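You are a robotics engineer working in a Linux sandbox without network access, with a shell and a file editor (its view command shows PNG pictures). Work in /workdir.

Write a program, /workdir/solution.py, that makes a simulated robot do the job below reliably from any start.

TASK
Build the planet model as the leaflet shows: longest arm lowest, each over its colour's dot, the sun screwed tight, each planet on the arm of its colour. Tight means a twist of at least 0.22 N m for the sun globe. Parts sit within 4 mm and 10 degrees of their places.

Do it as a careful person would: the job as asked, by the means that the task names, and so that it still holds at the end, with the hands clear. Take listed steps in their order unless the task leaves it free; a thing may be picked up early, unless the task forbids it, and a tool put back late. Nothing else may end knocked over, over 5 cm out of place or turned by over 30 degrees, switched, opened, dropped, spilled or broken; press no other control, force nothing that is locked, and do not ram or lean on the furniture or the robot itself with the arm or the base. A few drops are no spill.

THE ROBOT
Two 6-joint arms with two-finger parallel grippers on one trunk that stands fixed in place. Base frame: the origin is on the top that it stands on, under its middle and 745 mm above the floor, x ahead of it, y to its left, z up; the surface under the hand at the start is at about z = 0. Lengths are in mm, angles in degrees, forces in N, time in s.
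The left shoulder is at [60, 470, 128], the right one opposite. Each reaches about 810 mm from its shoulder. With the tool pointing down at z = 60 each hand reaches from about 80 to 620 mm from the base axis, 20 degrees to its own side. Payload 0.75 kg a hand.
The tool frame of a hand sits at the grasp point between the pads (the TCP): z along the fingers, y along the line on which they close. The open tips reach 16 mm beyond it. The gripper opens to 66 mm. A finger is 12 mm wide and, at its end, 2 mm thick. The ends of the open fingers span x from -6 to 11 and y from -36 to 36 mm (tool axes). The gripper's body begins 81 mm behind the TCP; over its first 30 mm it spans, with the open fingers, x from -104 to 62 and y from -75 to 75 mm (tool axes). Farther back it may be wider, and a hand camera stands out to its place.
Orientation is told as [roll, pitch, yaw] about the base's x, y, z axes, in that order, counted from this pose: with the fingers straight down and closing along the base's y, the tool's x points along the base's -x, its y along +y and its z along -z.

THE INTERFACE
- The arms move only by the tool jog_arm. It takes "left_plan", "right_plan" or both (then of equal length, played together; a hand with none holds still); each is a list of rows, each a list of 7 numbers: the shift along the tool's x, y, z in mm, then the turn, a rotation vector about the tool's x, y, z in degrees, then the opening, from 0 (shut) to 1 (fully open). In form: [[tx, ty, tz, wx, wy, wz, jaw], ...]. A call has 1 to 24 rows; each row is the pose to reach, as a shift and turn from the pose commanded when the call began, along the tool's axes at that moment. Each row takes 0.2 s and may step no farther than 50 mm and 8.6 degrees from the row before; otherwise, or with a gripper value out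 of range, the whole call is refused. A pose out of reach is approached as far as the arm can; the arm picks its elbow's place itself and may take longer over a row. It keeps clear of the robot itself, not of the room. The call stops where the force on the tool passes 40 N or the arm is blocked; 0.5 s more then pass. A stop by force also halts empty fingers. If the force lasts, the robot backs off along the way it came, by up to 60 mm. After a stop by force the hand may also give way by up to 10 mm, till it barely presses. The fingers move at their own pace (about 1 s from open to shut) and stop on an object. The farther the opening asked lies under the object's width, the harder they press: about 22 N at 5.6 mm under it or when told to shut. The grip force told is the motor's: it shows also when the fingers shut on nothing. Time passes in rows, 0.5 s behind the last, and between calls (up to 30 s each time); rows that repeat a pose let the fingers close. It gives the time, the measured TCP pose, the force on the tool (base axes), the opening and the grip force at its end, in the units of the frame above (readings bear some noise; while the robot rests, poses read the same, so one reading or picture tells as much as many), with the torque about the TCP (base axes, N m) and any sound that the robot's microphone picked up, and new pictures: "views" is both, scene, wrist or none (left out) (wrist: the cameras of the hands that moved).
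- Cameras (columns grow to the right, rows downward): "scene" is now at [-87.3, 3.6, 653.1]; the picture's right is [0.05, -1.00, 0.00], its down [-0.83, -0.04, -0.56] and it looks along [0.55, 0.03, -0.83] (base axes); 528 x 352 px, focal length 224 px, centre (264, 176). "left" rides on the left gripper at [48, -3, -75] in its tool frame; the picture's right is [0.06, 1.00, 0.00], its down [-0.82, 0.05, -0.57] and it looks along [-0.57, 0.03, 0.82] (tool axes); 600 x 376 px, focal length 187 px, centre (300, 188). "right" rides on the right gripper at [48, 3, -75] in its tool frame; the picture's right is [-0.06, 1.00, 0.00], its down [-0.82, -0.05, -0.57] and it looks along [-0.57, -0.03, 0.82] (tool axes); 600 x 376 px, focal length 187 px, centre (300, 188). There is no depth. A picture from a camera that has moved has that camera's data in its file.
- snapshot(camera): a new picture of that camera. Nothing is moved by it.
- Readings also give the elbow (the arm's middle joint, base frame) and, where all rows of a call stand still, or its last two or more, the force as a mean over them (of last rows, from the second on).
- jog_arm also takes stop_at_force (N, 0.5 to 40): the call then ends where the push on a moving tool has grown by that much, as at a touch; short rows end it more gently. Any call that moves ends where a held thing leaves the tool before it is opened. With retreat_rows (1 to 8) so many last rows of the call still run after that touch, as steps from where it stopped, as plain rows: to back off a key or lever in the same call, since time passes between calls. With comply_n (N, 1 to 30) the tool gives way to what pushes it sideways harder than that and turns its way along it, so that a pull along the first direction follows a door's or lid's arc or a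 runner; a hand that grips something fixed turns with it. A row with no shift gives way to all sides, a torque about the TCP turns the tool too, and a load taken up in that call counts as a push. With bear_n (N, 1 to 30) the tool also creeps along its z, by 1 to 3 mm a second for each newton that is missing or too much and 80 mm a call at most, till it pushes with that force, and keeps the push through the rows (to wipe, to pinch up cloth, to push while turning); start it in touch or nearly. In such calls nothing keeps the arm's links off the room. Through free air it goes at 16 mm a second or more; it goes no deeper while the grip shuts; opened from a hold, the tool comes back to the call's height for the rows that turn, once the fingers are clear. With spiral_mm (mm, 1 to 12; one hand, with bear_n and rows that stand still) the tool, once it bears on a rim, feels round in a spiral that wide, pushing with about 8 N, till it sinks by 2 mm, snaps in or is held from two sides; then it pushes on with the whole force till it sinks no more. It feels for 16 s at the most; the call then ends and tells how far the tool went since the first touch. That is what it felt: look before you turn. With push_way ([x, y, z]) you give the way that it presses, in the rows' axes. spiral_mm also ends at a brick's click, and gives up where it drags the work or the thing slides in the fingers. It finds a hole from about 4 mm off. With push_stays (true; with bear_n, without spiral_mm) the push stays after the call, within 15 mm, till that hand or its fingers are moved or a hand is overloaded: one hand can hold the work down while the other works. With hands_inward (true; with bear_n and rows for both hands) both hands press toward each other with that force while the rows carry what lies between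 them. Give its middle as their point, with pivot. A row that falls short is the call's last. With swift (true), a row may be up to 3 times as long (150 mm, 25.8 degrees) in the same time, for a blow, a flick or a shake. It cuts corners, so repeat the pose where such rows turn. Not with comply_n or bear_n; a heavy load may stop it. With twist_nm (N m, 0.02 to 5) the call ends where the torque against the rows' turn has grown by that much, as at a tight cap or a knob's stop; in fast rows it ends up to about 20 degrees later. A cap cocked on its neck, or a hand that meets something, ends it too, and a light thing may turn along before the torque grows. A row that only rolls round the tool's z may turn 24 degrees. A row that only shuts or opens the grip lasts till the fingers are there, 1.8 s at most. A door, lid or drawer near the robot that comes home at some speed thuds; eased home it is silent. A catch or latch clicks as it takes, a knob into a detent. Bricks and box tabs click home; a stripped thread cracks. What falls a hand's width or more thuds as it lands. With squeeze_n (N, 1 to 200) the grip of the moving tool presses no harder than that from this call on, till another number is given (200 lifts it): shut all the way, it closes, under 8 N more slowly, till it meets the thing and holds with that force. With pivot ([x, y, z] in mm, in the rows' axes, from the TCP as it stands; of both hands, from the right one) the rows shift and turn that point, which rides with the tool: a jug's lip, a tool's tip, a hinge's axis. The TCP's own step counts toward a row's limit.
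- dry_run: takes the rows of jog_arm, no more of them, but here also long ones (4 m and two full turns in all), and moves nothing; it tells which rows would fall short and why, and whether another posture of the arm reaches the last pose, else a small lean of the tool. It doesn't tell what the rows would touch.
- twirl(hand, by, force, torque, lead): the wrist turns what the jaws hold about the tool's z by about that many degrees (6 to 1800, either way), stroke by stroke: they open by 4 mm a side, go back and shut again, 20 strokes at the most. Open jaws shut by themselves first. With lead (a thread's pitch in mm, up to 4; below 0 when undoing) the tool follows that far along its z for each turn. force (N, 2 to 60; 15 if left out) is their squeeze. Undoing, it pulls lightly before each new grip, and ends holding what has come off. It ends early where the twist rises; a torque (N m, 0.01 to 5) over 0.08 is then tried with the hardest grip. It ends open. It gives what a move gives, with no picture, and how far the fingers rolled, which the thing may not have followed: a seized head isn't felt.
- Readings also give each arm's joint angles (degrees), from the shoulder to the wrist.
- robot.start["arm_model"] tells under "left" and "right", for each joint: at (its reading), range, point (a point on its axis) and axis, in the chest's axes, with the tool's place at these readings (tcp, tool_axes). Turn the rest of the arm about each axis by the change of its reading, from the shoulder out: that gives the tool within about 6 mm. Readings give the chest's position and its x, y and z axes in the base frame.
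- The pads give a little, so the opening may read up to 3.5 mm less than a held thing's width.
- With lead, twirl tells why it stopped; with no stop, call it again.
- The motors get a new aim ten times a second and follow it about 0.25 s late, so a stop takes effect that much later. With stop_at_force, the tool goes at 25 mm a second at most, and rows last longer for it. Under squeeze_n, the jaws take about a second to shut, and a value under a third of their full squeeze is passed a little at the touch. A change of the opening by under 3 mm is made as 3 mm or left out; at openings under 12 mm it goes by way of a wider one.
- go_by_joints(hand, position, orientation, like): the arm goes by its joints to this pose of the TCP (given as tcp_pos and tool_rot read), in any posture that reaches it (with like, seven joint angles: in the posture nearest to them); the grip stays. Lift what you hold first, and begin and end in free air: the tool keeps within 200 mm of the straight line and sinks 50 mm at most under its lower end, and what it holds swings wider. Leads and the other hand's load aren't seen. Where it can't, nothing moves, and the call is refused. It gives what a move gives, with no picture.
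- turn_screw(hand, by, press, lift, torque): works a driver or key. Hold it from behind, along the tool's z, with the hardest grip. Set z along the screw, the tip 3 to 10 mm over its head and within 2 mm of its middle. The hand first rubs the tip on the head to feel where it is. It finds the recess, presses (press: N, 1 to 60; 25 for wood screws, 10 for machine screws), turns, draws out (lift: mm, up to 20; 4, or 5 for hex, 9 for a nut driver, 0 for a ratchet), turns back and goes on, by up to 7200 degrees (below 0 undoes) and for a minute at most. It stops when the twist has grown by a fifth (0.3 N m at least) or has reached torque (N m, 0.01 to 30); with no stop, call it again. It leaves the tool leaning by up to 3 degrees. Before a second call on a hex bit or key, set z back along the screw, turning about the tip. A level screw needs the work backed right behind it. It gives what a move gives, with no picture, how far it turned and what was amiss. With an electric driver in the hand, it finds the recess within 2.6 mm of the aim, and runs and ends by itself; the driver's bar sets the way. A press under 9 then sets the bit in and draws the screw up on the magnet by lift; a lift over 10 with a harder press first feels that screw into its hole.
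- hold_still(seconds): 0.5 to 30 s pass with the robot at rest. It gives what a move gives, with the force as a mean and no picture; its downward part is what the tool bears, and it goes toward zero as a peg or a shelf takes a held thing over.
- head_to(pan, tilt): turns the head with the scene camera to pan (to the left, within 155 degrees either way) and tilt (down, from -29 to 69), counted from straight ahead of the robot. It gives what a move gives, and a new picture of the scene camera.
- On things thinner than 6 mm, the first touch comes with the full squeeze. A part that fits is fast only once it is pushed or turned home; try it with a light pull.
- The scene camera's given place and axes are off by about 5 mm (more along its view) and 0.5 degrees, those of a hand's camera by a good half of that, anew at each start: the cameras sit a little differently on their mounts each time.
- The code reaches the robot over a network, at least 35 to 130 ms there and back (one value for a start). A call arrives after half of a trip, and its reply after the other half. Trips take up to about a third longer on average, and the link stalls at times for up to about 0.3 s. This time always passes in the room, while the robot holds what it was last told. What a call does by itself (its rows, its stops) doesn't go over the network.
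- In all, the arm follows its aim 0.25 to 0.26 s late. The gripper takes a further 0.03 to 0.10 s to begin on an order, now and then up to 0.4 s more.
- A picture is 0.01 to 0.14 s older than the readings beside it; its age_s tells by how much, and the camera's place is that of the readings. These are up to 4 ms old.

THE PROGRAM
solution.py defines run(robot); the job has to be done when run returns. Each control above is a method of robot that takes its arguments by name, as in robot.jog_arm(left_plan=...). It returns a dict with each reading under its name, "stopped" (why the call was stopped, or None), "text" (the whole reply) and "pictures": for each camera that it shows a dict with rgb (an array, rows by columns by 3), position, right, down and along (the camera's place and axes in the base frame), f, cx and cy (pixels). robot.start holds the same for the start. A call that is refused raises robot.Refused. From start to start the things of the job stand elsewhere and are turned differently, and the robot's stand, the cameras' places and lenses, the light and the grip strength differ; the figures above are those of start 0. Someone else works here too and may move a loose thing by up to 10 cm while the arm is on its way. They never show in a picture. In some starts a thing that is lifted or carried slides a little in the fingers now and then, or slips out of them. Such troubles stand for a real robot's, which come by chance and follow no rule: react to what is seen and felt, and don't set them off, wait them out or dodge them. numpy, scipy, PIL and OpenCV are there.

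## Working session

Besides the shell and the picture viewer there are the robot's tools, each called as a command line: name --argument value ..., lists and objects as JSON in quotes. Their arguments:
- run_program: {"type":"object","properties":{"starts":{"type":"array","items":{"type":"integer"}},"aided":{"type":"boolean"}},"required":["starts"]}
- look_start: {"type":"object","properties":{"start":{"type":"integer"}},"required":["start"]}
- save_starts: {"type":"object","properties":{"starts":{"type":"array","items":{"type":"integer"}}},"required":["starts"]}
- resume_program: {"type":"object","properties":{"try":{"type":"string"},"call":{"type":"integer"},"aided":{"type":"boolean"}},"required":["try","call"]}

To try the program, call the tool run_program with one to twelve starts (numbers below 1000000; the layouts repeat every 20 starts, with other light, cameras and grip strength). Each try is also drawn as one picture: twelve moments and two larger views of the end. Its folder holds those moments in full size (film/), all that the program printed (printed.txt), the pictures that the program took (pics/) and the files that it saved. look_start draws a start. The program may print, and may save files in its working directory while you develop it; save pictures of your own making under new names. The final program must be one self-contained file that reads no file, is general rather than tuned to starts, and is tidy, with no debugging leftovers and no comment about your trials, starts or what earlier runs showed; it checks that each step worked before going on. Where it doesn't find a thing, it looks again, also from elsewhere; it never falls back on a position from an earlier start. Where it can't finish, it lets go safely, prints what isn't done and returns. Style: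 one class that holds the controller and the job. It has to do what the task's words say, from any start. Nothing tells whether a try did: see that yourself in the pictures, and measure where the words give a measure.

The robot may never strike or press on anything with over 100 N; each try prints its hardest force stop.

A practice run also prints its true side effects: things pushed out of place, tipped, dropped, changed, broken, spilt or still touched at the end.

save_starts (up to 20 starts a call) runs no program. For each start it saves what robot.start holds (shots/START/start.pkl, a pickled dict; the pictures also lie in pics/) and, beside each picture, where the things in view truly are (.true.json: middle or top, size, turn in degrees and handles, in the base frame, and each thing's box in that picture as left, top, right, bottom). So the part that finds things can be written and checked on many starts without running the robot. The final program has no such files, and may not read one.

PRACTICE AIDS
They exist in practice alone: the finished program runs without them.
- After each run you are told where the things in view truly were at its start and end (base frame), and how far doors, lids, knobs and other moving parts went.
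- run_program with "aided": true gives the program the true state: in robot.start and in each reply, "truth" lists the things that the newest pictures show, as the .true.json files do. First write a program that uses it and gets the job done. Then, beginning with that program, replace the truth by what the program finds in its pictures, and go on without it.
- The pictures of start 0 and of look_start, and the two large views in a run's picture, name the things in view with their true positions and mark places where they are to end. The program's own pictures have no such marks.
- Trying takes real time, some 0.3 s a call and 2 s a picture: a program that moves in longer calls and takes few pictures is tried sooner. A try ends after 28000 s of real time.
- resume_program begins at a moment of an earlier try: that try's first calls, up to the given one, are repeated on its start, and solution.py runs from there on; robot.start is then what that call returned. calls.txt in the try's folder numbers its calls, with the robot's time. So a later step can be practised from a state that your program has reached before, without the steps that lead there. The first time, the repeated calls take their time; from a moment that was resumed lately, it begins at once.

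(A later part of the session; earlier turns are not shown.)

```bash
cd /workdir && cat src/40_plan.py
```

```text
    # ------------------------------------------------------------------ room to move

    def obstacles(self, *skipped):
        """All that stands in the room as spheres (x, y, z, radius)."""
        poses = {**self.loose, **{part: self.base @ pose for part, pose in self.mounted.items()}, BASE: self.base}
        carried = [part for part, _ in self.held.values()]
        spheres = [placed(part, pose) for part, pose in poses.items() if part not in carried and part not in skipped]
        spheres.append([[x, y, z, 7.5] for x, y, _ in self.holders for z in (11, 16)] + [[0, 0, z, 55] for z in range(0, 600, 40)]
                       + [[x, y, z, 40] for x, y, _ in SHOULDER.values() for z in (40, 90)])
        return np.vstack(spheres)

    def floor(self, points, level):
        """Height of the ground: a given level, the base's disc, the arms' foot plates, or the slope of the leaflet."""
        plates = np.hypot(points[:, 0] - SHOULDER["left"][0], abs(points[:, 1]) - SHOULDER["left"][1]) < 98
        disc = self.on_disc(points) & all(part != BASE for part, _ in self.held.values())
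        return np.maximum.reduce([np.full(len(points), level), 12.0 * plates, DISC_TOP * disc, np.minimum(1.5 * (points[:, 0] - 522), 270)])

    def gripper_room(self, tool, opening, obstacles, ground=BOARD_TOP):
        """Smallest gap between the gripper and the room; the gripper's body is counted 5 mm larger than it is."""
        boxes = GRIPPER.copy()
        boxes[:4, :, 1] += opening / 2
        local = (obstacles[:, None, :3] - tool[:3, 3]) @ tool[:3, :3]
        local[..., 1] = abs(local[..., 1])
        gaps = norm(np.maximum(np.maximum(boxes[:, 0] - local, local - boxes[:, 1]), 0), axis=2) - obstacles[:, 3:]
        corners = np.stack([boxes[:, [x, y, z], [0, 1, 2]] * [1, side, 1] for x, y, z in np.ndindex(2, 2, 2) for side in (-1, 1)], 1)
        corners = apply(tool, corners)
        fingers, body = corners[:4].reshape(-1, 3), corners[4:].reshape(-1, 3)
        return min(gaps[:, :4].min(), gaps[:, 4:].min() - 5, (body[:, 2] - self.floor(body, BOARD_TOP + 5)).min() - 5,
                   (fingers[:, 2] - self.floor(fingers, ground)).min())

    @staticmethod
    def gap(spheres, obstacles):
        return (norm(spheres[:, None, :3] - obstacles[:, :3], axis=2) - spheres[:, 3:] - obstacles[:, 3]).min()

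    def room(self, hand, tool, obstacles):
        """Smallest gap between a hand, with what it carries, and the room."""
        room = self.gripper_room(tool, self.reading[hand + "_gripper_width"], obstacles, HOLDER_TOP)
        if hand not in self.held:
            return room
        spheres = placed(self.held[hand][0], tool @ self.held[hand][1])
        return min(room, self.gap(spheres, obstacles), (spheres[:, 2] - spheres[:, 3] - self.floor(spheres[:, :3], HOLDER_TOP)).min())

    def permitted(self, hand, tool, opening):
        """Whether a pose is in reach and, close to the robot's own body, whether the robot would go there."""
        angles = self.posture(hand, tool)
        if angles is None or min(norm(tool[:2, 3] - SHOULDER[hand][:2]), norm(tool[:2, 3])) > NEAR_BODY:
            return angles is not None
        start, end = self.exit_from(hand, self.command[hand], 250), self.exit_from(hand, angles, 190)
        lead = self.dead_band(hand, angles)
        way = start[1:] + list(np.linspace(start[-1], end[-1], 6)[1:]) + [end[1], angles + lead[0], angles + lead[1]]
        origin = inv(self.forward(hand, self.command[hand]))
        steps = [origin @ self.forward(hand, each) for each in way]
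        plan = [[*map(float, step[:3, 3]), *map(float, rotvec(step)), opening / 66] for step in steps]
        short = re.search(r"fall short: row ([^(]*)", self.robot.dry_run(**{hand + "_plan": plan})["text"])
        return short is None or max(map(int, re.findall(r"\d+", short[1]))) < len(plan) - 2

    @staticmethod
    def strain(hand, tool):
        """A cost for poses at which the arm is nearly straight, where it is least exact."""
        return 0.2 * max(0.0, norm(tool[:3, 3] - 200 * tool[:3, 2] - SHOULDER[hand]) - 530)

    @staticmethod
    def roll_of(hand, tool):
        """Roughly how far the wrist is rolled from its middle."""
        return abs(wrap(azimuth(-tool[:3, 0] + tool[:3, 2] * tool[2, 0]) - azimuth(tool[:3, 3] - SHOULDER[hand])))

    # ------------------------------------------------------------------ planning grips

    def ground_under(self, part, pose):
        return DISC_TOP if part == BASE else float(np.clip(lowest(part, pose), 0, DISC_TOP))

    @staticmethod
    def in_holder(part, pose):
        return part[0] == "globe" and abs(pose[2, 3] - GLOBES[part[1]] - HOLDER_TOP) < 3.5 and tilt(pose) < 20

    def grips(self, part, pose):
        """Ways to take a part: (cost, tool pose, width of what is gripped, whether it could be mounted from that grip)."""
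        kind, colour = part
        tip = frame([0, 0, -16])
        if kind == "base":
            top = DISC_TOP + STACK_PITCH * sum(other[0] == "arm" for other in self.mounted)
            height, width = ((self.mounted[SUN][2, 3] - 9, 2 * GLOBES["sun"]) if SUN in self.mounted
                             else (max(top + 2.5, 70), 12 if top < 95 else 8))
            return [(0.1 * abs(lean), pose @ frame(UP * height, tool_turn(way, lean)) @ tip, width, True)
                    for way in range(30, 360, 60) for lean in (0, -15, 15, 30, 45)]
        if kind == "arm":
            reach, height = ARMS[colour]
            depth = 5.0 if colour == "purple" else 2.8
            hub = [(0.3 * abs(lean) + 0.04 * abs(way), pose @ frame(UP * (depth + abs(lean) / 12), tool_turn(way, lean)) @ tip, HUB_FLATS, True)
                   for way in (-30, 30, -150, 150) for lean in (0, -10, 10, -20, 20)]
            cup = [(20 + 0.05 * abs(lean) + 0.02 * abs(abs(way) - 90), pose @ frame([reach, 0, height - 6], tool_turn(way, lean)) @ frame([0, 0, -14]),
                    2 * CUP_RADIUS, False) for way in range(-150, 181, 30) for lean in (0, -20, 20, -40, 40, -50, 50, -60, 60)]
            return hub + cup
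        radius, start = GLOBES[colour], azimuth(pose[:3, 2]) if tilt(pose) > 1 else 0
        width, beyond = 2 * (RING_RADIUS if colour == "yellow" else radius), min(0.45 * radius + 1, 9)
        tools = [frame(pose[:3, 3], tool_turn(start + way, lean)) @ frame([-PAD_MIDDLE * (part != SUN), 0, beyond - 16])
                 for way in range(0, 360, 15) for lean in range(-36, 49, 6)]
        grips = []
        for tool in tools:
            axis = pose[:3, 2] @ tool[:3, :3]
            slant = np.degrees(np.arctan2(-axis[0], -axis[2]))
            if colour == "sun":
                grips.append((0.1 * abs(slant), tool, width, abs(slant) < 1 and abs(axis[1]) < 0.02))
            elif abs(axis[1]) < 0.15 or colour != "yellow":
                grips.append((0.1 * abs(slant - 0.7 * radius - 18) + 20 * abs(axis[1]), tool, width, self.peg_shows(colour, axis)))
        return [grip for grip in grips if abs(pose[:3, 2] @ grip[1][:3, 1]) < 0.5 or tilt(pose) > 100]

    @staticmethod
    def peg_shows(colour, axis):
        """Whether the hand's camera sees the peg of a held globe whose axis points this way in the tool's frame."""
        return abs(axis[1]) < 0.3 and 3 + 1.3 * GLOBES[colour] < np.degrees(np.arctan2(-axis[0], -axis[2])) < 62

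    def picks(self, hand, part, direct):
        """Grips that the hand can take now, the best first: (tool pose, width, opening)."""
        pose = self.base if part == BASE else self.loose[part]
        obstacles, ground, options = self.obstacles(part), self.ground_under(part, pose), []
        own = placed(part, pose)
        for cost, tool, width, mountable in self.grips(part, pose):
            if mountable != direct or tool[2, 2] > -0.6:
                continue
            cost += 0.02 * self.roll_of(hand, tool) + self.strain(hand, tool) + sum(
                12 for other, failed in self.failed_grips if other == part and norm(rotvec(inv(failed) @ tool)) < 25)
            for spare in (16, 10, 6):
                opening = min(width + spare, 66)
                room = min(self.gripper_room(tool, opening, obstacles, ground - 1), self.gripper_room(tool, opening, own, -50) + 2)
                if room > 1.5:
                    room = min(self.gripper_room(backed(tool, back), opening, obstacles, -50) for back in (0, 22, 45))
                    options += [(cost + 0.4 * (16 - spare) + max(0, 10 - room), tool, width, opening)] * int(room > 1.5)
        for _, tool, width, opening in sorted(options, key=lambda option: option[0])[:150]:
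            if self.posture(hand, backed(tool, 45)) is not None and self.permitted(hand, tool, opening):
                yield tool, width, opening

    def seat_of(self, part):
        """Where a part belongs, in the base's frame."""
        kind, colour = part
        if kind == "arm":
            return frame(UP * (DISC_TOP + STACK_PITCH * list(ARMS).index(colour)), [0, 0, DOTS[colour][0]])
        if part == SUN:
            return frame(UP * (DISC_TOP + STACK_PITCH * len(ARMS) + NECK_LENGTH + GLOBES["sun"]))
        reach, height = ARMS[colour]
        arm = self.mounted.get(("arm", colour), self.seat_of(("arm", colour)))
        return frame(apply(arm, [reach, 0, height]) + UP * GLOBES[colour])

    def mounting(self, hand, part, grip, width):
        """The best pose of a part in its seat, for a part that is held like this; None if there is none."""
        seat, obstacles, options = self.base @ self.seat_of(part), self.obstacles(part), []
        rise = POST_TOP + 12 - seat[2, 3] if part[0] == "arm" else 30
        for yaw in [0] if part[0] == "arm" else range(0, 360, 10):
            pose = seat @ frame(turn=[0, 0, yaw])
            tool = pose @ inv(grip)
            opening = min(width + 8, 66)
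            room = min(self.gripper_room(way, opening, obstacles, DISC_TOP) for way in (tool, backed(tool, 25), raised(tool, rise)))
            if room > 3 or part[0] == "arm":
                options.append((0.04 * self.roll_of(hand, tool) + self.strain(hand, tool) + max(0, 15 - room), pose, tool))
        for _, pose, tool in sorted(options, key=lambda option: option[0]):
            if self.posture(hand, raised(tool, rise), 4.0) is not None and self.permitted(hand, tool, width):
                return pose
        return None

    def resting(self, hand, part, grip, width):
        """A free place on the table where a part that is held like this can be put down; None if there is none."""
        obstacles, options = self.obstacles(part), []
        spots = np.array([[x, y, 0, 0] for x in range(130, 460, 20) for y in range(-560, 570, 20)], float)
        away = norm(spots[:, :2] - SHOULDER[hand][:2], axis=1)
        spots = spots[(away > 230) & (away < 480) & (norm(spots[:, :2] - self.base[:2, 3], axis=1) > DISC_RADIUS + 45)]
        free = (norm(spots[:, None, :2] - obstacles[:, :2], axis=2) - obstacles[:, 3]).min(1)
        slants = (0, 45, 60) if part in PLANETS else (0,)
        for spot in spots[np.argsort(-free)[:60:3], :3]:
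            for yaw in range(0, 360, 30):
                for slant in slants:
                    across_fingers = upright(grip[:3, 2]).T @ unit(np.cross(grip[:3, 2], [1, 0, 0]))
                    turn = rot([0, 0, yaw]) @ rot(across_fingers * slant) @ upright(grip[:3, 2]).T @ grip[:3, :3]
                    turn = rot([0, 0, yaw]) if part[0] == "arm" else turn
                    pose = frame(spot + UP * (4 - lowest(part, frame(turn=turn))), turn)
                    tool = pose @ inv(grip)
                    room = self.gap(placed(part, pose), obstacles)
                    if room > 15 and tool[2, 2] < -0.5 and self.gripper_room(tool, min(width + 12, 66), obstacles, 3) > 0.5:
                        options.append((0.03 * self.roll_of(hand, tool) + 0.3 * max(0, 60 - room) + 0.1 * slant, pose, tool))
        for _, pose, tool in sorted(options, key=lambda option: option[0])[:200]:
            hub_near = part[0] != "arm" or abs(wrap(azimuth(pose[:3, 0]) - azimuth(pose[:3, 3] - SHOULDER[hand]))) < 130
            if hub_near and placed(part, pose)[:, 0].max() < 490 and self.posture(hand, raised(tool, 60)) is not None \
                    and self.permitted(hand, tool, width):
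                return pose
        return None

    def plan_pick(self, hand, part, direct):
        """A grip from which the part can be mounted (direct) or at least be put down in a better way; or None."""
        tried = []
        for tool, width, opening in self.picks(hand, part, direct):
            grip = inv(tool) @ self.loose[part]
            likeness = grip[:3, :3] if part[0] == "arm" else grip[:3, 2]
            if any(abs(likeness - other).max() < 0.02 for other in tried):
                continue
            if (self.mounting if direct else self.resting)(hand, part, grip, width) is not None:
                return tool, width, opening
            tried.append(likeness)
            if len(tried) > 12:
                break
        return None

    def base_is_handy(self):
        left, right = (norm(self.base[:2, 3] - shoulder[:2]) for shoulder in SHOULDER.values())
        return (left < 535 or ("arm", "grey") in self.mounted) and right < (545 if SUN in self.mounted else 524) and self.base[0, 3] > 185

    def good_stands(self):
        """Poses for the base from which both hands can work on it, the best first."""
        lying = {part: pose for part, pose in self.loose.items() if all(part != held for held, _ in self.held.values())}
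        stands = self.holders + [pose[:3, 3] for part, pose in lying.items() if self.in_holder(part, pose)]
        loose = np.vstack([placed(part, pose) for part, pose in lying.items()] + [[[x, y, z, 45] for x, y, z in stands + [(0, 0, 0)]]])
        globes = np.vstack([placed(part, pose) for part, pose in lying.items() if part[0] == "globe"] + [[[0, 0, 0, 90]]])
        arms = np.array([heading(DOTS[colour][0]) * reach * share for colour, (reach, _) in ARMS.items() for share in (0.7, 1)])
        options = []
        for x, y, yaw in np.mgrid[200:311:10, -50:51:5, 0:360:15].reshape(3, -1).T:
            pose = frame([x, y, 0], [0, 0, yaw])
            spans = [norm(pose[:2, 3] - shoulder[:2]) for shoulder in SHOULDER.values()]
            rim = (norm(loose[:, :2] - [x, y], axis=1) - loose[:, 3]).min() - DISC_RADIUS
            tips = apply(pose, arms)[:, :2]
            beside = (norm(tips[:, None] - globes[:, :2], axis=2) - globes[:, 3]).min()
            cost = (max(0, spans[0] - 505) + 1.5 * max(0, spans[1] - 500) + max(0, 35 - rim) + 20 * max(0, 8 - rim)
                    + 0.5 * max(0, 70 - beside) + 0.3 * max(0, norm(tips - SHOULDER["right"][:2], axis=1).max() - 600)
                    + 0.3 * max(0, 230 - x) + 0.01 * abs(wrap(yaw - azimuth(self.base[:3, 0]))))
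            options.append((cost, pose))
        return [pose for _, pose in sorted(options, key=lambda option: option[0])[:60]]
```

```bash
cd /workdir && cat src/50_job.py src/60_mount.py
```

```text
    # ------------------------------------------------------------------ looking around

    def survey(self, hand):
        """Pictures of the hand's side of the table."""
        side, views = np.sign(SHOULDER[hand][1]), []
        for x, y in ((400, 400), (400, 190), (270, 190), (140, 190), (170, 360), (270, 400)):
            for lean in (0, 15, 30):
                pose = frame([x, side * y, 220], tool_turn(0, lean))
                if self.posture(hand, pose) is not None:
                    views.append(self.travel(hand, pose, look=True))
                    break
        return views

    def take_stock(self, hand, parts):
        """Looks over a hand's side of the table for these parts."""
        self.grip(hand, 66)
        views = self.survey(hand)
        if hand not in self.white:
            self.calibrate(hand, self.find_fingertips(views))
        for view in views:
            self.place_view(view)
        for part in parts:
            pose = self.locate(part, views)
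            if pose is not None:
                self.loose[part] = pose
        self.park(hand)
        return views

    def aimed_at(self, hand, place, direction, slant, distance):
        """A reachable pose from which the hand's camera sees a place between the fingers, or None."""
        for tip in (0, 10, -10, 20, 30):
            for farther in (0, 30, 60):
                turn = tool_turn(direction, slant + tip - 24)
                sight = UP * np.cos(np.radians(slant + tip)) - heading(direction) * np.sin(np.radians(slant + tip))
                pose = frame(place + sight * (distance + farther) - turn @ self.mount[hand][:3, 3], turn)
                if self.room(hand, pose, self.obstacles()) > 20 and self.permitted(hand, pose, 66):
                    return pose
        return None

    def look_at(self, hand, place, turns=(45, -45), slant=28, distance=175):
        """Pictures of a place from several sides."""
        outward, views = azimuth(place - SHOULDER[hand]), []
        for turn in turns:
            poses = (self.aimed_at(hand, place, outward + turn * share, slant, distance) for share in (1, 0.6, 0.2, 1.6))
            pose = next((pose for pose in poses if pose is not None), None)
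            if pose is not None:
                views.append(self.travel(hand, pose, look=True))
        return views

    def hand_for(self, place):
        return min(SHOULDER, key=lambda hand: norm(place[:2] - SHOULDER[hand][:2]))

    def use(self, hand):
        """Clears the way for a hand by parking the other one."""
        other = next(name for name in SHOULDER if name != hand)
        if abs(self.tool(other)[1, 3]) < 400 or self.tool(other)[2, 3] < 250:
            self.park(other)
        return hand

    def inspect(self, part):
        """Looks closely at a loose part, searching for it if it isn't where it was; returns the hand and its pictures."""
        usual = "left" if part[0] == "arm" else "right"
        for search in (None, usual, next(hand for hand in SHOULDER if hand != usual)):
            if search:
                self.loose.pop(part, None)
                self.take_stock(self.use(search), [other for other in PARTS if other not in self.mounted
                                                   and (other == part or (other[0] == "arm") == (search == "left"))])
            if part in self.loose:
                place = self.loose[part][:3, 3]
                hand = self.use(usual if norm(place[:2] - SHOULDER[usual][:2]) < 640 else self.hand_for(place))
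                self.grip(hand, 66)
                views = self.look_at(hand, place)
                pose = self.locate(part, views, place) if views else None
                if pose is not None:
                    self.loose[part] = pose
                    return hand, views
        raise Trouble(f"{name_of(part)} is nowhere to be seen")

    def find_base(self):
        """Rough pose of the base, from the head's camera."""
        for pan, pitch in ((0, 56), (20, 62), (-20, 62), (0, 69), (0, 45)):
            self.reading = {**self.reading, **self.robot.head_to(pan=pan, tilt=pitch)}
            base = self.search_base(self.view("scene"), [310, 20], 230)
            if base is not None:
                self.base = base
                return
        raise Trouble("the base is nowhere to be seen")

    def fit_base(self, view, guess):
        """The base's pose near a guess, by what shows of its dots, and the share of their outlines that was found."""
        hand, parts = view["camera"], dict(self.mounted)
        if hand in self.held:
            parts[self.held[hand][0]] = inv(guess) @ view["tool"] @ self.held[hand][1]
        screens = [solid for part, pose in parts.items() for solid in screens_of(part, pose)]
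        level = frame(guess[:3, 3] * [1, 1, 0], [0, 0, azimuth(guess[:3, 0])])
        return self.fit([view], screens + solids_of(BASE), level, [4, 4, 1.5, 0.3, 0.3, 3], (6, 4, 2.5, 1.5, 1.5))

    def update_base(self, view):
        """Measures the base in a hand's picture; returns how far it was from where it was thought to be."""
        pose, support = self.fit_base(view, self.base)
        if support < 0.45:
            rough = self.search_base(view, self.base[:3, 3], 140)
            if rough is not None:
                pose, support = max((pose, support + 0.1), self.fit_base(view, rough), key=lambda fit: fit[1])
        self.note("base", support, pose[:3, 3], azimuth(pose[:3, 0]), tilt(pose))
        if support < 0.4:
            raise Trouble("the base's dots don't show")
        moved, self.base = norm(pose[:2, 3] - self.base[:2, 3]), pose
        return moved

    def look_at_base(self, hand):
        for turn in (0, 50, -50):
            try:
                for view in self.look_at(hand, self.base[:3, 3] + UP * DISC_TOP, [turn], 20, 250):
                    self.update_base(view)
                    return view
            except Trouble:
                self.park(hand)
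                self.find_base()
        raise Trouble("the base can't be measured")

    # ------------------------------------------------------------------ taking and putting down

    def close_on(self, hand, part, pose, tool, width):
        """Moves in from just before a grip, closes the fingers and checks that they hold the part."""
        grip = inv(tool) @ pose
        self.glide(hand, backed(tool, 22), 12)
        self.settle(hand, backed(tool, 22), (0, 0, 12), 0.7, 3.0, 2.0, 3)
        self.glide(hand, tool, 6, rest=1)
        short = (inv(self.tool(hand)) @ tool)[2, 3]
        if short < 4:
            self.settle(hand, tool, (0, 0, 12), 0.5, 0.8, 1.5, 3)
            short = (inv(self.tool(hand)) @ tool)[2, 3]
        self.note("at grip", (inv(self.tool(hand)) @ tool)[:3, 3])
        self.failed_grips.append((part, tool))
        if short > 2.5:
            raise Trouble(f"the fingers can't get down to {name_of(part)}")
        grip = inv(self.tool(hand)) @ pose
        reached = self.grip(hand, 0)
        self.note("gripped", part, reached, width, self.reading[hand + "_grasp_force"])
        if not -4.0 < reached - width < 4.5:
            raise Trouble(f"the fingers missed {name_of(part)}")
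        self.failed_grips.pop()
        self.held[hand] = (part, frame([0, -grip[1, 3], 0]) @ grip if part[0] == "globe" else grip)

    def pick(self, hand, part, views, tool, width, opening):
        """Takes a loose part and lifts it."""
        before = self.loose[part]
        self.travel(hand, backed(tool, 45))
        views = views + [self.look(hand)]
        near, support = self.fit(views[-1:], solids_of(part), before, [3, 3, 1, 2, 2, 2], (5, 3, 2))
        if support < 0.25 or norm(near[:3, 3] - before[:3, 3]) > 6:
            raise Trouble(f"{name_of(part)} is no longer where it was")
        turning = [1.5, 1.5, 1.5] if part[0] == "arm" else [0.01] * 3
        pose = self.fit(views + views[-1:], solids_of(part)[:1 if part[0] == "globe" and part[1] != "yellow" else None],
                        before, [2, 2, 2, *turning], (2, 1.5))[0]
        self.note("pick", part, before[:3, 3], near[:3, 3], pose[:3, 3], support, tilt(pose))
        self.loose[part] = pose
        self.grip(hand, opening)
        self.close_on(hand, part, pose, pose @ inv(before) @ tool, width)
        if self.in_holder(part, pose) and not self.on_disc(pose[:3, 3]):
            self.holders.append(pose[:3, 3])
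        self.glide(hand, raised(self.tool(hand), 16), 4)
        self.follow(hand, self.swing(hand, self.joints(hand), self.above(hand, self.joints(hand), 40)), rest=1)
        self.see_held(hand, self.look(hand))

    def see_held(self, hand, view):
        """Measures how the hand holds its part; returns whether a globe's peg showed."""
        part, grip = self.held[hand]
        solids, pose, shows = solids_of(part), view["tool"] @ grip, False
        if part[0] == "arm":
            spread, reaches = [2, 1, 2, 0.7, 4, 1.5], (3, 2, 1.5, 1.2)
            fits = [self.fit([view], solids, pose, spread, reaches, view["tool"])]
            if fits[0][1] < 0.6:
                pivot = view["tool"] @ frame([0, 0, 13])
                fits += [self.fit([view], solids, pivot @ frame([x, 0, z], [0, slip, 0]) @ inv(pivot) @ pose, spread, (4, *reaches), view["tool"])
                         for x, z in ((0, 0), (-3.5, 0), (3.5, 0), (0, 3.5)) for slip in (0, -9, 9, -20, 20, -33, 33)]
            pose, support = max(fits, key=lambda fit: max(fit[1] + 0.15, 0.65) if fit is fits[0] else fit[1])
        else:
            pose, support = self.fit([view], solids[:3 if part[1] == "yellow" else 1], pose,
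                                     [4, 4, 4] + [6 if part[1] == "yellow" else 0.01] * 2 + [0.01], (8, 5, 3, 1.5, 1.5))
            if part != SUN:
                axis, clear = self.search_peg([view], part[1], pose[:3, 3], pose[:3, 2], -np.inf)
                shows = clear > 1.0
                self.note("held peg", axis @ view["tool"][:3, :3], clear)
                if shows:
                    pose, support = self.fit([view], solids, frame(pose[:3, 3], upright(axis)), [2, 2, 2, 6, 6, 0.01], (3, 2, 1.5, 1.5))
        grip = inv(view["tool"]) @ pose
        self.note("held", part, grip[:3, 3], grip[:3, 2], azimuth(grip[:3, 0]), support, self.reading[hand + "_gripper_width"])
        if support < 0.25 or self.reading[hand + "_gripper_width"] < 4:
            raise Trouble(f"{name_of(part)} isn't in the fingers")
        self.held[hand] = (part, grip)
        return shows

    def let_go(self, hand, spare=10):
        """Opens the fingers a little and draws the hand back along them."""
        self.held.pop(hand, None)
        self.grip(hand, self.reading[hand + "_gripper_width"] + spare)
        for distance in (40, 25, 12):
            if self.posture(hand, backed(self.tool(hand), distance), 1.0) is not None:
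                self.glide(hand, backed(self.tool(hand), distance), 7)
                break

    def put_down(self, hand):
        """Lays the held part on a free place of the table."""
        part, grip = self.held[hand]
        pose = self.resting(hand, part, grip, self.reading[hand + "_gripper_width"])
        if pose is None:
            raise Trouble(f"there is no place to put {name_of(part)} down")
        tool = pose @ inv(grip)
        self.travel(hand, raised(tool, 45))
        self.glide(hand, raised(tool, 9), 8, rest=1)
        for level in (1.5, -7):
            self.glide(hand, raised(tool, level), 2, rest=1)
            if self.tool(hand)[2, 3] - tool[2, 3] > level + 1.8:
                break
        self.loose[part] = self.tool(hand) @ grip
        self.note("put down", part, self.loose[part][:3, 3], tilt(self.loose[part]))
        self.glide(hand, raised(self.tool(hand), 0.3), 2)
        self.let_go(hand, 12)

    def move_base(self):
        """Carries the base to a place where both hands can work on it."""
        for hand in sorted(set(SHOULDER) - set(self.held), key=lambda hand: norm(self.base[:2, 3] - SHOULDER[hand][:2])):
            self.grip(self.use(hand), 66)
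            self.look_at_base(hand)
            options = list(self.picks(hand, BASE, True))
            for stand in self.good_stands():
                for tool, width, opening in options:
                    goal = stand @ inv(self.base) @ tool
                    turn = wrap(azimuth(stand[:3, 0]) - azimuth(self.base[:3, 0]))
                    way = [frame(self.base[:3, 3] * (1 - share) + stand[:3, 3] * share + UP * 30, rot([0, 0, turn * share]) @ self.base[:3, :3])
                           @ inv(self.base) @ tool for share in np.linspace(0, 1, 7)]
                    angles = [self.posture(hand, pose, 4.0) for pose in way + [backed(goal, 40)]]
                    if all(each is not None for each in angles) and abs(np.diff(angles, axis=0)).max() < 60:
                        return self.carry_base(hand, tool, width, opening, way)
        raise Trouble("the base is out of reach")

    def carry_base(self, hand, tool, width, opening, way):
        before = self.base
        self.travel(hand, backed(tool, 45))
        if self.update_base(self.look(hand)) > 8:
            raise Trouble("the base has been moved")
        self.grip(hand, opening)
        self.close_on(hand, BASE, self.base, self.base @ inv(before) @ tool, width)
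        grip = self.held[hand][1]
        path = [self.posture(hand, pose, 1.0) for pose in way]
        self.follow(hand, list(np.linspace(self.joints(hand), path[0], 6)[1:]))
        self.follow(hand, [angles for start, end in zip(path, path[1:]) for angles in np.linspace(start, end, 5)[1:]], rest=2)
        self.note("base carried", (self.tool(hand) @ grip)[:3, 3])
        self.follow(hand, list(np.linspace(path[-1], self.posture(hand, raised(way[-1], -30), 0.0), 8)[1:]), rest=2)
        self.base = self.tool(hand) @ grip
        self.let_go(hand, 16)
        self.grip(hand, 66)
        self.look_at_base(hand)

    # ------------------------------------------------------------------ mounting

    def hub_at(self, hand, height):
        """The tool's pose with the held arm's hub on the post's axis at this height."""
        part, grip = self.held[hand]
        return self.base @ frame(UP * height, [0, 0, DOTS[part[1]][0]]) @ inv(grip)

    def held_pose(self, hand):
        """The held part's pose in the base's frame."""
        return inv(self.base) @ self.tool(hand) @ self.held[hand][1]

    def aim_at_post(self, hand):
        view = self.look(hand)
        moved, before = self.update_base(view), self.held[hand][1]
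        self.see_held(hand, view)
        if self.held_pose(hand)[2, 3] < POST_TOP and norm(rotvec(inv(before) @ self.held[hand][1])) > 9:
            raise Trouble(f"{name_of(self.held[hand][0])} has turned in the fingers")
        self.note("aim", self.held_pose(hand)[:3, 3], rotvec(inv(self.seat_of(self.held[hand][0])) @ self.held_pose(hand)))
        return moved

    def mount_arm(self, hand):
        """Threads the held arm onto the post and takes it down to its seat."""
        part = self.held[hand][0]
        seat = self.seat_of(part)[2, 3]
        self.travel(hand, self.hub_at(hand, POST_TOP + 16))
        if self.aim_at_post(hand) > 10:
            raise Trouble("the base has been moved")
        for attempt in range(6):
            hub = self.held[hand][1][:3, 3]
            if self.held_pose(hand)[2, 3] > POST_TOP:
                self.glide(hand, self.hub_at(hand, POST_TOP + 4), 4)
                self.settle(hand, self.hub_at(hand, POST_TOP + 4), hub, 0.6)
                self.sink(hand, self.held_pose(hand)[2, 3] - HEX_TOP - 10, hub, 2.0)
                self.aim_at_post(hand)
            left = self.settle(hand, self.hub_at(hand, HEX_TOP + 7), hub, 0.3, turn=0.7)
            self.note("settled", left, self.held_pose(hand)[:3, 3])
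            depth = max(seat + 1, HEX_TOP - 6)
            self.sink(hand, self.held_pose(hand)[2, 3] - depth, hub, 1.5)
            self.aim_at_post(hand)
            if self.held_pose(hand)[2, 3] < HEX_TOP - 2.5:
                break
            self.sink(hand, self.held_pose(hand)[2, 3] - HEX_TOP - 7, hub, 2.0)
            self.aim_at_post(hand)
        else:
            raise Trouble(f"{name_of(part)} doesn't go onto the post")
        line = frame(self.held_pose(hand)[:3, 3] * [1, 1, 0])
        for push in (0, 2, 5):
            self.glide(hand, self.base @ line @ inv(self.base) @ self.hub_at(hand, seat - push), 4, rest=1)
            self.note("down", self.held_pose(hand)[:3, 3] - [0, 0, seat], self.reading[hand + "_force"])
            if self.held_pose(hand)[2, 3] > seat - push + 1.5 and self.held_pose(hand)[2, 3] < seat + 2.5:
                break
        if self.held_pose(hand)[2, 3] > seat + (7 if seat < DISC_TOP + 1 else 3):
            raise Trouble(f"{name_of(part)} sticks on the post")
        self.glide(hand, self.tool(hand), 2)
        self.let_go(hand)
        self.mounted[part] = self.seat_of(part)
        del self.loose[part]
        view = self.look(hand)
        pose, support = self.fit([view], solids_of(part), self.base @ self.seat_of(part), [1, 1, 3, 1, 1, 3])
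        self.note("mounted", part, (inv(self.base @ self.seat_of(part)) @ pose)[:3, 3], rotvec(inv(self.base @ self.seat_of(part)) @ pose), support)
```

```bash
cd /workdir && cat src/70_globes.py src/80_main.py; cat solution.py; cat dev/devkit.py dev/lib.py tmp/v2.py tmp/v1.py g.sh
```

```text
    # ------------------------------------------------------------------ the sun

    def foot_of(self, hand):
        """The end of the held globe's peg or neck, in the tool's frame."""
        (_, colour), grip = self.held[hand]
        return apply(grip, -UP * (GLOBES[colour] + (NECK_LENGTH if colour == "sun" else PEG_LENGTH)))

    def foot_at(self, hand, turn, place):
        """The tool's pose with the held globe turned like this and its foot at a place, both in the base's frame."""
        turn = self.base[:3, :3] @ turn @ self.held[hand][1][:3, :3].T
        return frame(apply(self.base, place) - turn @ self.foot_of(hand), turn)

    def foot_place(self, hand):
        return apply(inv(self.base) @ self.tool(hand), self.foot_of(hand))

    def mount_sun(self, hand):
        """Sets the held sun on the stud, trying around the place where it should go on."""
        turn = (inv(self.base) @ self.mounting(hand, SUN, self.held[hand][1], 2 * GLOBES["sun"]))[:3, :3]
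        self.travel(hand, self.foot_at(hand, turn, UP * (POST_TOP + 16)))
        if self.aim_at_post(hand) > 10:
            raise Trouble("the base has been moved")
        for offset in np.vstack([np.zeros(3), circle(1.1, 0, 5), circle(2.2, 0, 10)]):
            hover = self.foot_at(hand, turn, offset + UP * (POST_TOP + 5))
            self.glide(hand, hover, 4)
            self.settle(hand, hover, self.foot_of(hand), 0.3, turn=0.7, tries=9)
            self.sink(hand, self.foot_place(hand)[2] - POST_TOP + 8, self.foot_of(hand), 1.5)
            self.aim_at_post(hand)
            self.note("neck", offset, self.foot_place(hand))
            if self.foot_place(hand)[2] < POST_TOP - 2.5:
                break
            self.sink(hand, -6, self.foot_of(hand), 2.0)
        else:
            raise Trouble("the sun doesn't go onto the stud")
        self.held.pop(hand)
        self.grip(hand, 64)
        self.mounted[SUN] = self.seat_of(SUN)
        del self.loose[SUN]

    def roll(self, hand, angle, **options):
        """Turns the wrist alone, clockwise as seen from above; returns the twist that it then holds."""
        steps = np.linspace(0, angle, int(abs(angle) / 7.5) + 2)[1:]
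        self.send(hand, [self.command[hand] + np.eye(6)[5] * step for step in steps], **options)
        return self.reading[hand + "_ft_torque"][2]

    def straddle_sun(self, hand):
        """Puts the open fingers round the sun with the wrist wound back; returns how far the sun is above its seat."""
        def wound_back(centre):
            return frame(centre + UP * 7, tool_turn(azimuth(centre - SHOULDER[hand]) + STROKE / 2, 0))

        self.grip(hand, 64, squeeze_n=200)
        if norm(self.tool(hand)[:3, 3] - self.base[:3, 3] - UP * self.mounted[SUN][2, 3]) > 22:
            self.travel(hand, raised(wound_back(apply(self.base, self.mounted[SUN][:3, 3])), 45))
            if self.update_base(self.look(hand)) > 5:
                raise Trouble("the base has been moved")
            self.glide(hand, wound_back(apply(self.base, self.mounted[SUN][:3, 3] + UP * 4)), 6)
        self.roll(hand, -STROKE / 2 - self.joints(hand)[5])
        view = self.look(hand)
        self.update_base(view)
        pose, support = self.fit([view], solids_of(SUN)[:1], self.base @ raised(self.mounted[SUN], 2.5), [1, 1, 4, 0.01, 0.01, 0.01], (7, 4, 2, 1.5))
        self.note("sun", (inv(self.base) @ pose)[:3, 3], support)
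        if support < 0.4:
            del self.mounted[SUN]
            raise Trouble("the sun isn't on the stud")
        self.settle(hand, wound_back(pose[:3, 3]), (0, 0, 7), 0.6, 1.5, 1.0, 4)
        return (inv(self.base) @ pose)[2, 3] - self.mounted[SUN][2, 3]

    def screw_sun(self, hand):
        """Runs the sun down its thread with a light grip that would slip, then tightens it."""
        gap, stiff, idle = np.inf, False, []
        for _ in range(16):
            before, gap = gap, self.straddle_sun(hand)
            if stiff and gap > 2.5:
                self.roll(hand, STROKE)
                self.grip(hand, 0)
                self.roll(hand, -STROKE)
                gap, stiff = np.inf, False
            elif stiff or gap > before - 0.3:
                stiff = False
                if self.tighten(hand, np.clip(np.median(idle or [0.08]), 0.03, 0.15)) and self.straddle_sun(hand) < 2.5:
                    self.tight = True
                    return self.let_go(hand)
            else:
                self.grip(hand, 0, squeeze_n=7)
                try:
                    idle += [self.roll(hand, STROKE / 2, twist_nm=0.1) for _ in range(2)]
                except Trouble:
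                    stiff = True
        raise Trouble("the sun doesn't get tight")

    def tighten(self, hand, idle):
        """Turns the sun in small steps, bearing down so that the base stays; returns whether it reached its twist.

        `idle` is what the wrist's torque reads while the sun runs freely.
        """
        self.grip(hand, 0)
        self.sink(hand, 8, step=2.0)
        twists, turned, loaded = [0.0], 0.0, 0.0
        while turned < STROKE and loaded < 36 and np.mean(twists[-2:]) < TWIST:
            step = np.clip((TWIST - twists[-1]) * 20, 1.5, 7)
            twists.append(self.roll(hand, step) - idle)
            turned, loaded = turned + step, loaded + step * (twists[-1] > 0.12)
        self.note("tighten", idle, turned, np.array(twists))
        self.roll(hand, -1.5)
        self.sink(hand, -0.5)
        return np.mean(twists[-2:]) > TWIST - 0.05

    # ------------------------------------------------------------------ the planets

    def cup_of(self, colour):
        """The middle of a mounted arm's cup, at its rim, in the base's frame."""
        return apply(self.mounted["arm", colour], [ARMS[colour][0], 0, ARMS[colour][1]])

    def aim_at_cup(self, hand):
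        """Measures the base, the held planet and its cup in one picture; returns how far the base had moved."""
        part, view = self.held[hand][0], self.look(hand)
        moved = self.update_base(view)
        if moved < 10:
            shows = self.see_held(hand, view)
            arm = ("arm", part[1])
            seat = self.base @ self.seat_of(arm)
            screens = screens_of(part, inv(seat) @ view["tool"] @ self.held[hand][1])
            pose, support = self.fit([view], screens + solids_of(arm)[:3], seat, [0.5, 0.5, 0.4, 0.2, 0.15, 2], (7, 4, 2, 1.5, 1.2))
            self.note("cup", shows, support, apply(inv(seat) @ pose, [ARMS[part[1]][0], 0, ARMS[part[1]][1]]) - [ARMS[part[1]][0], 0, ARMS[part[1]][1]])
            if support > 0.35:
                self.mounted[arm] = inv(self.base) @ pose
        return moved

    def mount_planet(self, hand):
        """Sets the held planet's peg into the cup of its arm."""
        part = self.held[hand][0]
        turn = (inv(self.base) @ self.mounting(hand, part, self.held[hand][1], self.reading[hand + "_gripper_width"]))[:3, :3]
        self.travel(hand, self.foot_at(hand, turn, self.cup_of(part[1]) + UP * 20))
        if self.aim_at_cup(hand) > 10:
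            raise Trouble("the base has been moved")
        ahead = unit(self.tool(hand)[:3, 0] @ self.base[:3, :3] * [-1, -1, 0])
        for offset in (0, 0, 1, -1, 2, -2, 3, -3):
            self.glide(hand, self.foot_at(hand, turn, self.cup_of(part[1]) + ahead * offset + UP * 6), 4)
            self.aim_at_cup(hand)
            left = self.settle(hand, self.foot_at(hand, turn, self.cup_of(part[1]) + ahead * offset + UP * 4.5), self.foot_of(hand), 0.3, tries=9)
            self.sink(hand, (self.foot_place(hand) - self.cup_of(part[1]))[2] + 5, self.foot_of(hand), 1.5)
            miss = self.foot_place(hand) - self.cup_of(part[1])
            self.note("peg", offset, left, miss @ ahead, miss @ np.cross(UP, ahead), miss[2])
            self.look(hand)
            if miss[2] < -2.2:
                break
            self.sink(hand, -6, self.foot_of(hand), 2.0)
        else:
            raise Trouble(f"{name_of(part)} doesn't go into its cup")
        for _ in range(3):
            rest = (self.foot_place(hand) - self.cup_of(part[1]))[2] + PEG_LENGTH
            self.note("rest", rest, self.reading[hand + "_force"])
            if rest < 1.2:
                break
            self.sink(hand, rest + 1, self.foot_of(hand), 1.5)
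        self.let_go(hand)
        self.mounted[part] = self.seat_of(part)
        del self.loose[part]
        view = self.look(hand)
        pose, support = self.fit([view], solids_of(part)[:3 if part[1] == "yellow" else 1], self.base @ self.mounted[part], [0.7, 0.7, 4, 0.01, 0.01, 0.01], (7, 4, 2, 1.5))
        self.note("mounted", part, (inv(self.base @ self.mounted[part]) @ pose)[:3, 3], support)

    # ------------------------------------------------------------------ the job

    def get_ready(self):
        for hand in SHOULDER:
            self.take_command(hand)
        self.base = frame([310, 20, 0])
        for hand in SHOULDER:
            self.park(hand)
        self.find_base()
        for hand in SHOULDER:
            views = self.take_stock(hand, [part for part in PARTS if (part[0] == "arm") == (hand == "left")])
        known = np.vstack([placed(part, pose) for part, pose in self.loose.items()])
        self.holders = [place for place in self.find_holders(views) if self.gap(np.array([[*place, 4]]), known) > 0]

    def fetch(self, part):
        hand, views = self.inspect(part)
        plan = self.plan_pick(hand, part, True) or self.plan_pick(hand, part, False)
        if plan is None:
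            raise Trouble(f"there is no way to take {name_of(part)}")
        self.pick(hand, part, views, *plan)

    def advance(self, part):
        """One step toward having a part mounted: move the base, fetch the part, put it down for a better grip, or mount it."""
        hand = next(iter(self.held), None)
        if not self.base_is_handy():
            self.move_base()
        elif part == SUN and SUN in self.mounted:
            self.screw_sun(self.use(self.hand_for(self.base[:3, 3] - [0, 10, 0])))
        elif hand is None:
            self.fetch(part)
        elif not self.well_held(self.use(hand)):
            self.put_down(hand)
        elif part[0] == "arm":
            self.mount_arm(hand)
        elif part == SUN:
            self.mount_sun(hand)
        else:
            self.mount_planet(hand)

    def well_held(self, hand):
        part, grip = self.held[hand]
        if part[0] == "arm":
            fit = norm(grip[:2, 3]) < 12 and grip[2, 2] < -0.85
        else:
            fit = grip[2, 2] < -0.99 if part == SUN else self.peg_shows(part[1], grip[:3, 2])
        return fit and self.mounting(hand, part, grip, self.reading[hand + "_gripper_width"]) is not None

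    def recover(self):
        """After a trouble: gets both hands into free air and finds out what they hold."""
        for hand in SHOULDER:
            if hand in self.held and self.held[hand][0] == BASE:
                self.sink(hand, (self.tool(hand) @ self.held[hand][1])[2, 3], step=3.0)
                self.base = self.tool(hand) @ self.held[hand][1]
            if hand in self.held and (self.held[hand][0] == BASE or self.reading[hand + "_gripper_width"] < 4):
                self.held.pop(hand)
            if hand not in self.held and self.jaw[hand] == 0:
                self.grip(hand, self.reading[hand + "_gripper_width"] + 10)
            height = self.tool(hand)[2, 3]
            if height < 180:
                self.glide(hand, self.true_pose(hand, self.above(hand, self.joints(hand), max(160 - height, 30))), 8, rest=1)
                self.take_command(hand)
            if hand in self.held:
                try:
                    self.see_held(hand, self.look(hand))
                except Trouble:
                    self.held.pop(hand)

    def install(self, part):
        """Works on a part until it is mounted, or gives up after too many troubles."""
        trouble, failures = None, 0
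        for _ in range(16):
            try:
                if trouble:
                    self.recover()
                trouble = None
                self.advance(part)
            except (Trouble, self.robot.Refused) as error:
                trouble, failures = error, failures + 1
                self.note("TROUBLE", error)
            self.checkpoint(part)
            if part in self.mounted and (part != SUN or self.tight):
                return
            if failures > 6:
                break
        raise Trouble(f"{name_of(part)} could not be mounted: {trouble}")
import sys; sys.path.insert(0,'/workdir/dev')
import devkit; ns,_=devkit.load(); globals().update(ns)
def run(robot):
    c=devkit.dev(PlanetModelBuilder)(robot)
    def job():
        if not c.loose and not c.mounted: c.get_ready(); c.save('ready')
        if not hasattr(c,'tight'): c.tight=False; c.drag={k:np.zeros((2,6)) for k in SHOULDER}
        for part in PARTS:
            if part not in c.mounted or part==SUN and not c.tight: c.install(part)
    devkit.guarded(c,job)
"""development harness: logs, saves views and state"""
import re,sys,glob,pickle,time,os
import numpy as np
np.set_printoptions(precision=2,suppress=True,linewidth=220)
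def load(src='/workdir/src'):
    code=''.join(open(f).read() for f in sorted(glob.glob(src+'/*.py')))
    ns={}; exec(compile(code,'built','exec'),ns); return ns,code
class Spy:
    def __init__(s,robot): s._r=robot; s.start=robot.start; s.Refused=robot.Refused; s.n=0
    def __getattr__(s,k):
        f=getattr(s._r,k)
        def g(**a):
            r=f(**a); s.n+=1
            print(s.n,k,' / '.join(l for l in r['text'].split('\n') if not re.match(r'(t|left_[\w ]+|right_[\w ]+|chest \w+|head pan, tilt):',l)),file=open('texts.txt','a'))
            return r
        return g
def find_state(r):
    me=np.r_[r['t'],r['left_joint angles'],r['right_joint angles']]; best=(1e9,None)
    for f in sorted(glob.glob('/workdir/runs/*/states.txt')):
        for l in open(f):
            w=l.split(); d=abs(np.array(w[1:],float)-me).sum()
            if d<=best[0]: best=(d,f.replace('states.txt',f'state_{w[0]}.pkl'))
    print('resumed',best); return best[1]
def dev(Base):
    class Dev(Base):
        def __init__(s,robot,state=None):
            s.logf=open('log.txt','a'); s.nview=0; os.makedirs('v',exist_ok=True); s.t0=time.time()
            robot=Spy(robot)
            if state is None and robot.start['t']>0: state=find_state(robot.start)
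            if state is None: super().__init__(robot)
            else:
                d=pickle.load(open(state,'rb')); robot.n=d.pop('_n'); s.__dict__.update(d); s.robot=robot; s.reading={**s.reading,**robot.start}
        def note(s,*w):
            print(f"[c{s.robot.n} v{s.nview} t{s.reading.get('t',0):.0f} w{time.time()-s.t0:.0f}]",*[round(float(x),2) if isinstance(x,(float,np.floating)) else x for x in w],file=s.logf,flush=True)
        def view(s,c):
            v=super().view(c); s.nview+=1; v['n']=s.nview
            pickle.dump({**v,'image':v['image'].astype('u1'),'truth':s.reading.get('truth'),'call':s.robot.n},open(f'v/{s.nview:03d}.pkl','wb'))
            return v
        def send(s,hand,commands,look=False,**o):
            q0,c0=s.joints(hand),s.command[hand]
            r=super().send(hand,commands,look,**o)
            pickle.dump(dict(hand=hand,q0=q0,c0=c0,cmds=np.array(commands),q1=s.joints(hand),held=s.held.get(hand,[None])[0],by=sys._getframe(2).f_code.co_name,up=sys._getframe(3).f_code.co_name,n=s.robot.n,force=s.reading[hand+'_force'],torque=s.reading[hand+'_ft_torque']),open('moves.pkl','ab'))
            return r
        def save(s,name):
            d={k:v for k,v in s.__dict__.items() if k not in('robot','logf','t0')}; d['_n']=s.robot.n
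            pickle.dump(d,open(f'state_{name}.pkl','wb')); s.note('STATE',name)
            print(name,s.reading['t'],*s.reading['left_joint angles'],*s.reading['right_joint angles'],file=open('states.txt','a'))
        def checkpoint(s,part): s.save(f"{s.robot.n}")
        def truth(s,name,r=None):
            for t in (r or s.reading).get('truth') or []:
                if t['name'].startswith(name): return t
    return Dev

def guarded(c,f):
    import traceback
    try: f()
    except Exception as e:
        c.note('END',repr(e)); print(traceback.format_exc(),file=open('tb.txt','w'))
import sys,pickle,glob,json
sys.path.insert(0,'/workdir/dev')
import devkit,cv2,numpy as np
ns,_=devkit.load(); globals().update(ns)
def loadv(run,n):
    v=pickle.load(open(f'/workdir/runs/{run}/v/{n:03d}.pkl','rb')); v['image']=v['image'].astype(np.float32); return v
def ctl(state=None):
    c=PlanetModelBuilder.__new__(PlanetModelBuilder)
    if state: c.__dict__.update(pickle.load(open(state,'rb')))
    return c
def show(v,pts=None,box=None,sc=6,gam=.7,rot180=True,pad=15,cols=None):
    """zoomed crop with pixel points drawn"""
    im=v['image']; H,W=im.shape[:2]
    if box is None:
        P=np.vstack(pts); P=P[np.isfinite(P).all(1)]; box=[max(0,int(P[:,0].min())-pad),max(0,int(P[:,1].min())-pad),min(W,int(P[:,0].max())+pad),min(H,int(P[:,1].max())+pad)]
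    c=(255*(np.clip(im[box[1]:box[3],box[0]:box[2],::-1],0,255)/255)**gam).astype('u1')
    c=cv2.resize(c,None,fx=sc,fy=sc,interpolation=cv2.INTER_CUBIC)
    cols=cols or [(0,255,0),(0,0,255),(255,0,255),(255,255,0),(0,255,255)]
    for i,P in enumerate(pts or []):
        for p in np.reshape(P,(-1,2)):
            if np.isfinite(p).all() and abs(p).max()<5000: cv2.circle(c,tuple(np.round(((p-box[:2]+.5)*sc-.5)*16).astype(int).tolist()),16,cols[i%len(cols)],-1,cv2.LINE_AA,4)
    return np.ascontiguousarray(c[::-1,::-1]) if rot180 and v['camera']!='scene' else c
def tile(ims,out,cols=3,maxw=1800):
    H=max(i.shape[0] for i in ims);W=max(i.shape[1] for i in ims)
    ims=[cv2.copyMakeBorder(i,0,H-i.shape[0],0,W-i.shape[1],0) for i in ims]
    while len(ims)%cols: ims.append(np.zeros_like(ims[0]))
    m=np.vstack([np.hstack(ims[i:i+cols]) for i in range(0,len(ims),cols)])
    if m.shape[1]>maxw: m=cv2.resize(m,None,fx=maxw/m.shape[1],fy=maxw/m.shape[1],interpolation=cv2.INTER_AREA)
    cv2.imwrite(out,m)
import sys; sys.path.insert(0,'/workdir/dev')
from lib import *
# v2.py run:view[:x0,y0,x1,y1[:scale]] ...
ims=[]
for a in sys.argv[1:]:
    w=a.split(':'); v=loadv(w[0],int(w[1])); box=list(map(int,w[2].split(','))) if len(w)>2 and w[2] else [0,0,*v['image'].shape[1::-1]]
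    ims.append(show(v,[],box=box,sc=float(w[3]) if len(w)>3 else 600/(box[2]-box[0])))
tile(ims,'/workdir/tmp/m1.png',min(3,len(ims)))
import sys; sys.path.insert(0,'/workdir/tmp')
from p1 import *
run,state=sys.argv[1:3]; c=ctl(f'/workdir/runs/{run}/state_{state}.pkl'); c.note=print; ims=[]
for n in map(int,sys.argv[3:]):
    v=loadv(run,n); h=v['camera']; c.reading[h+'_gripper_width']=v['width']; c.see_held(h,v); part,g=c.held[h]
    pts=draw(c,v,part,v['tool']@g)
    x,y=c.project(v,apply(v["tool"]@g,[0,0,5])).astype(int); ims.append(show(v,[pts],box=[x-40,y-40,x+40,y+45],sc=7))
tile(ims,'/workdir/tmp/m1.png',len(ims))
for n in map(int,sys.argv[3:]):
    v=loadv(run,n); c.note=lambda *a:0; c.see_held(h,v); P=v['tool']@c.held[h][1]
    for m,p,nn in c.outline(v,solids_of(part),P):
        off,sure,sh=c.find_edges(v,m,c.project(v,apply(P,p)),nn,1.5); k=sure>.4
        if k.sum(): print(n,m,k.sum(),np.mean(off[k]).round(2),np.std(off[k]).round(2))
#!/bin/bash
# g.sh run from to [exclude] [width]
awk -v a=$2 -v b=$3 '{c=substr($1,3)+0; if(c>=a&&c<=b) print}' /workdir/runs/$1/log.txt | grep -vE "located|STATE|${4:-zzzz}" | sed -E "s/ t[0-9]+ w[0-9]+\]/]/; s/[(),']//g; s/np.float64//g; s/ +/ /g; s/\[ /[/g; s/ \]/]/g" | cut -c1-${5:-140}
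```

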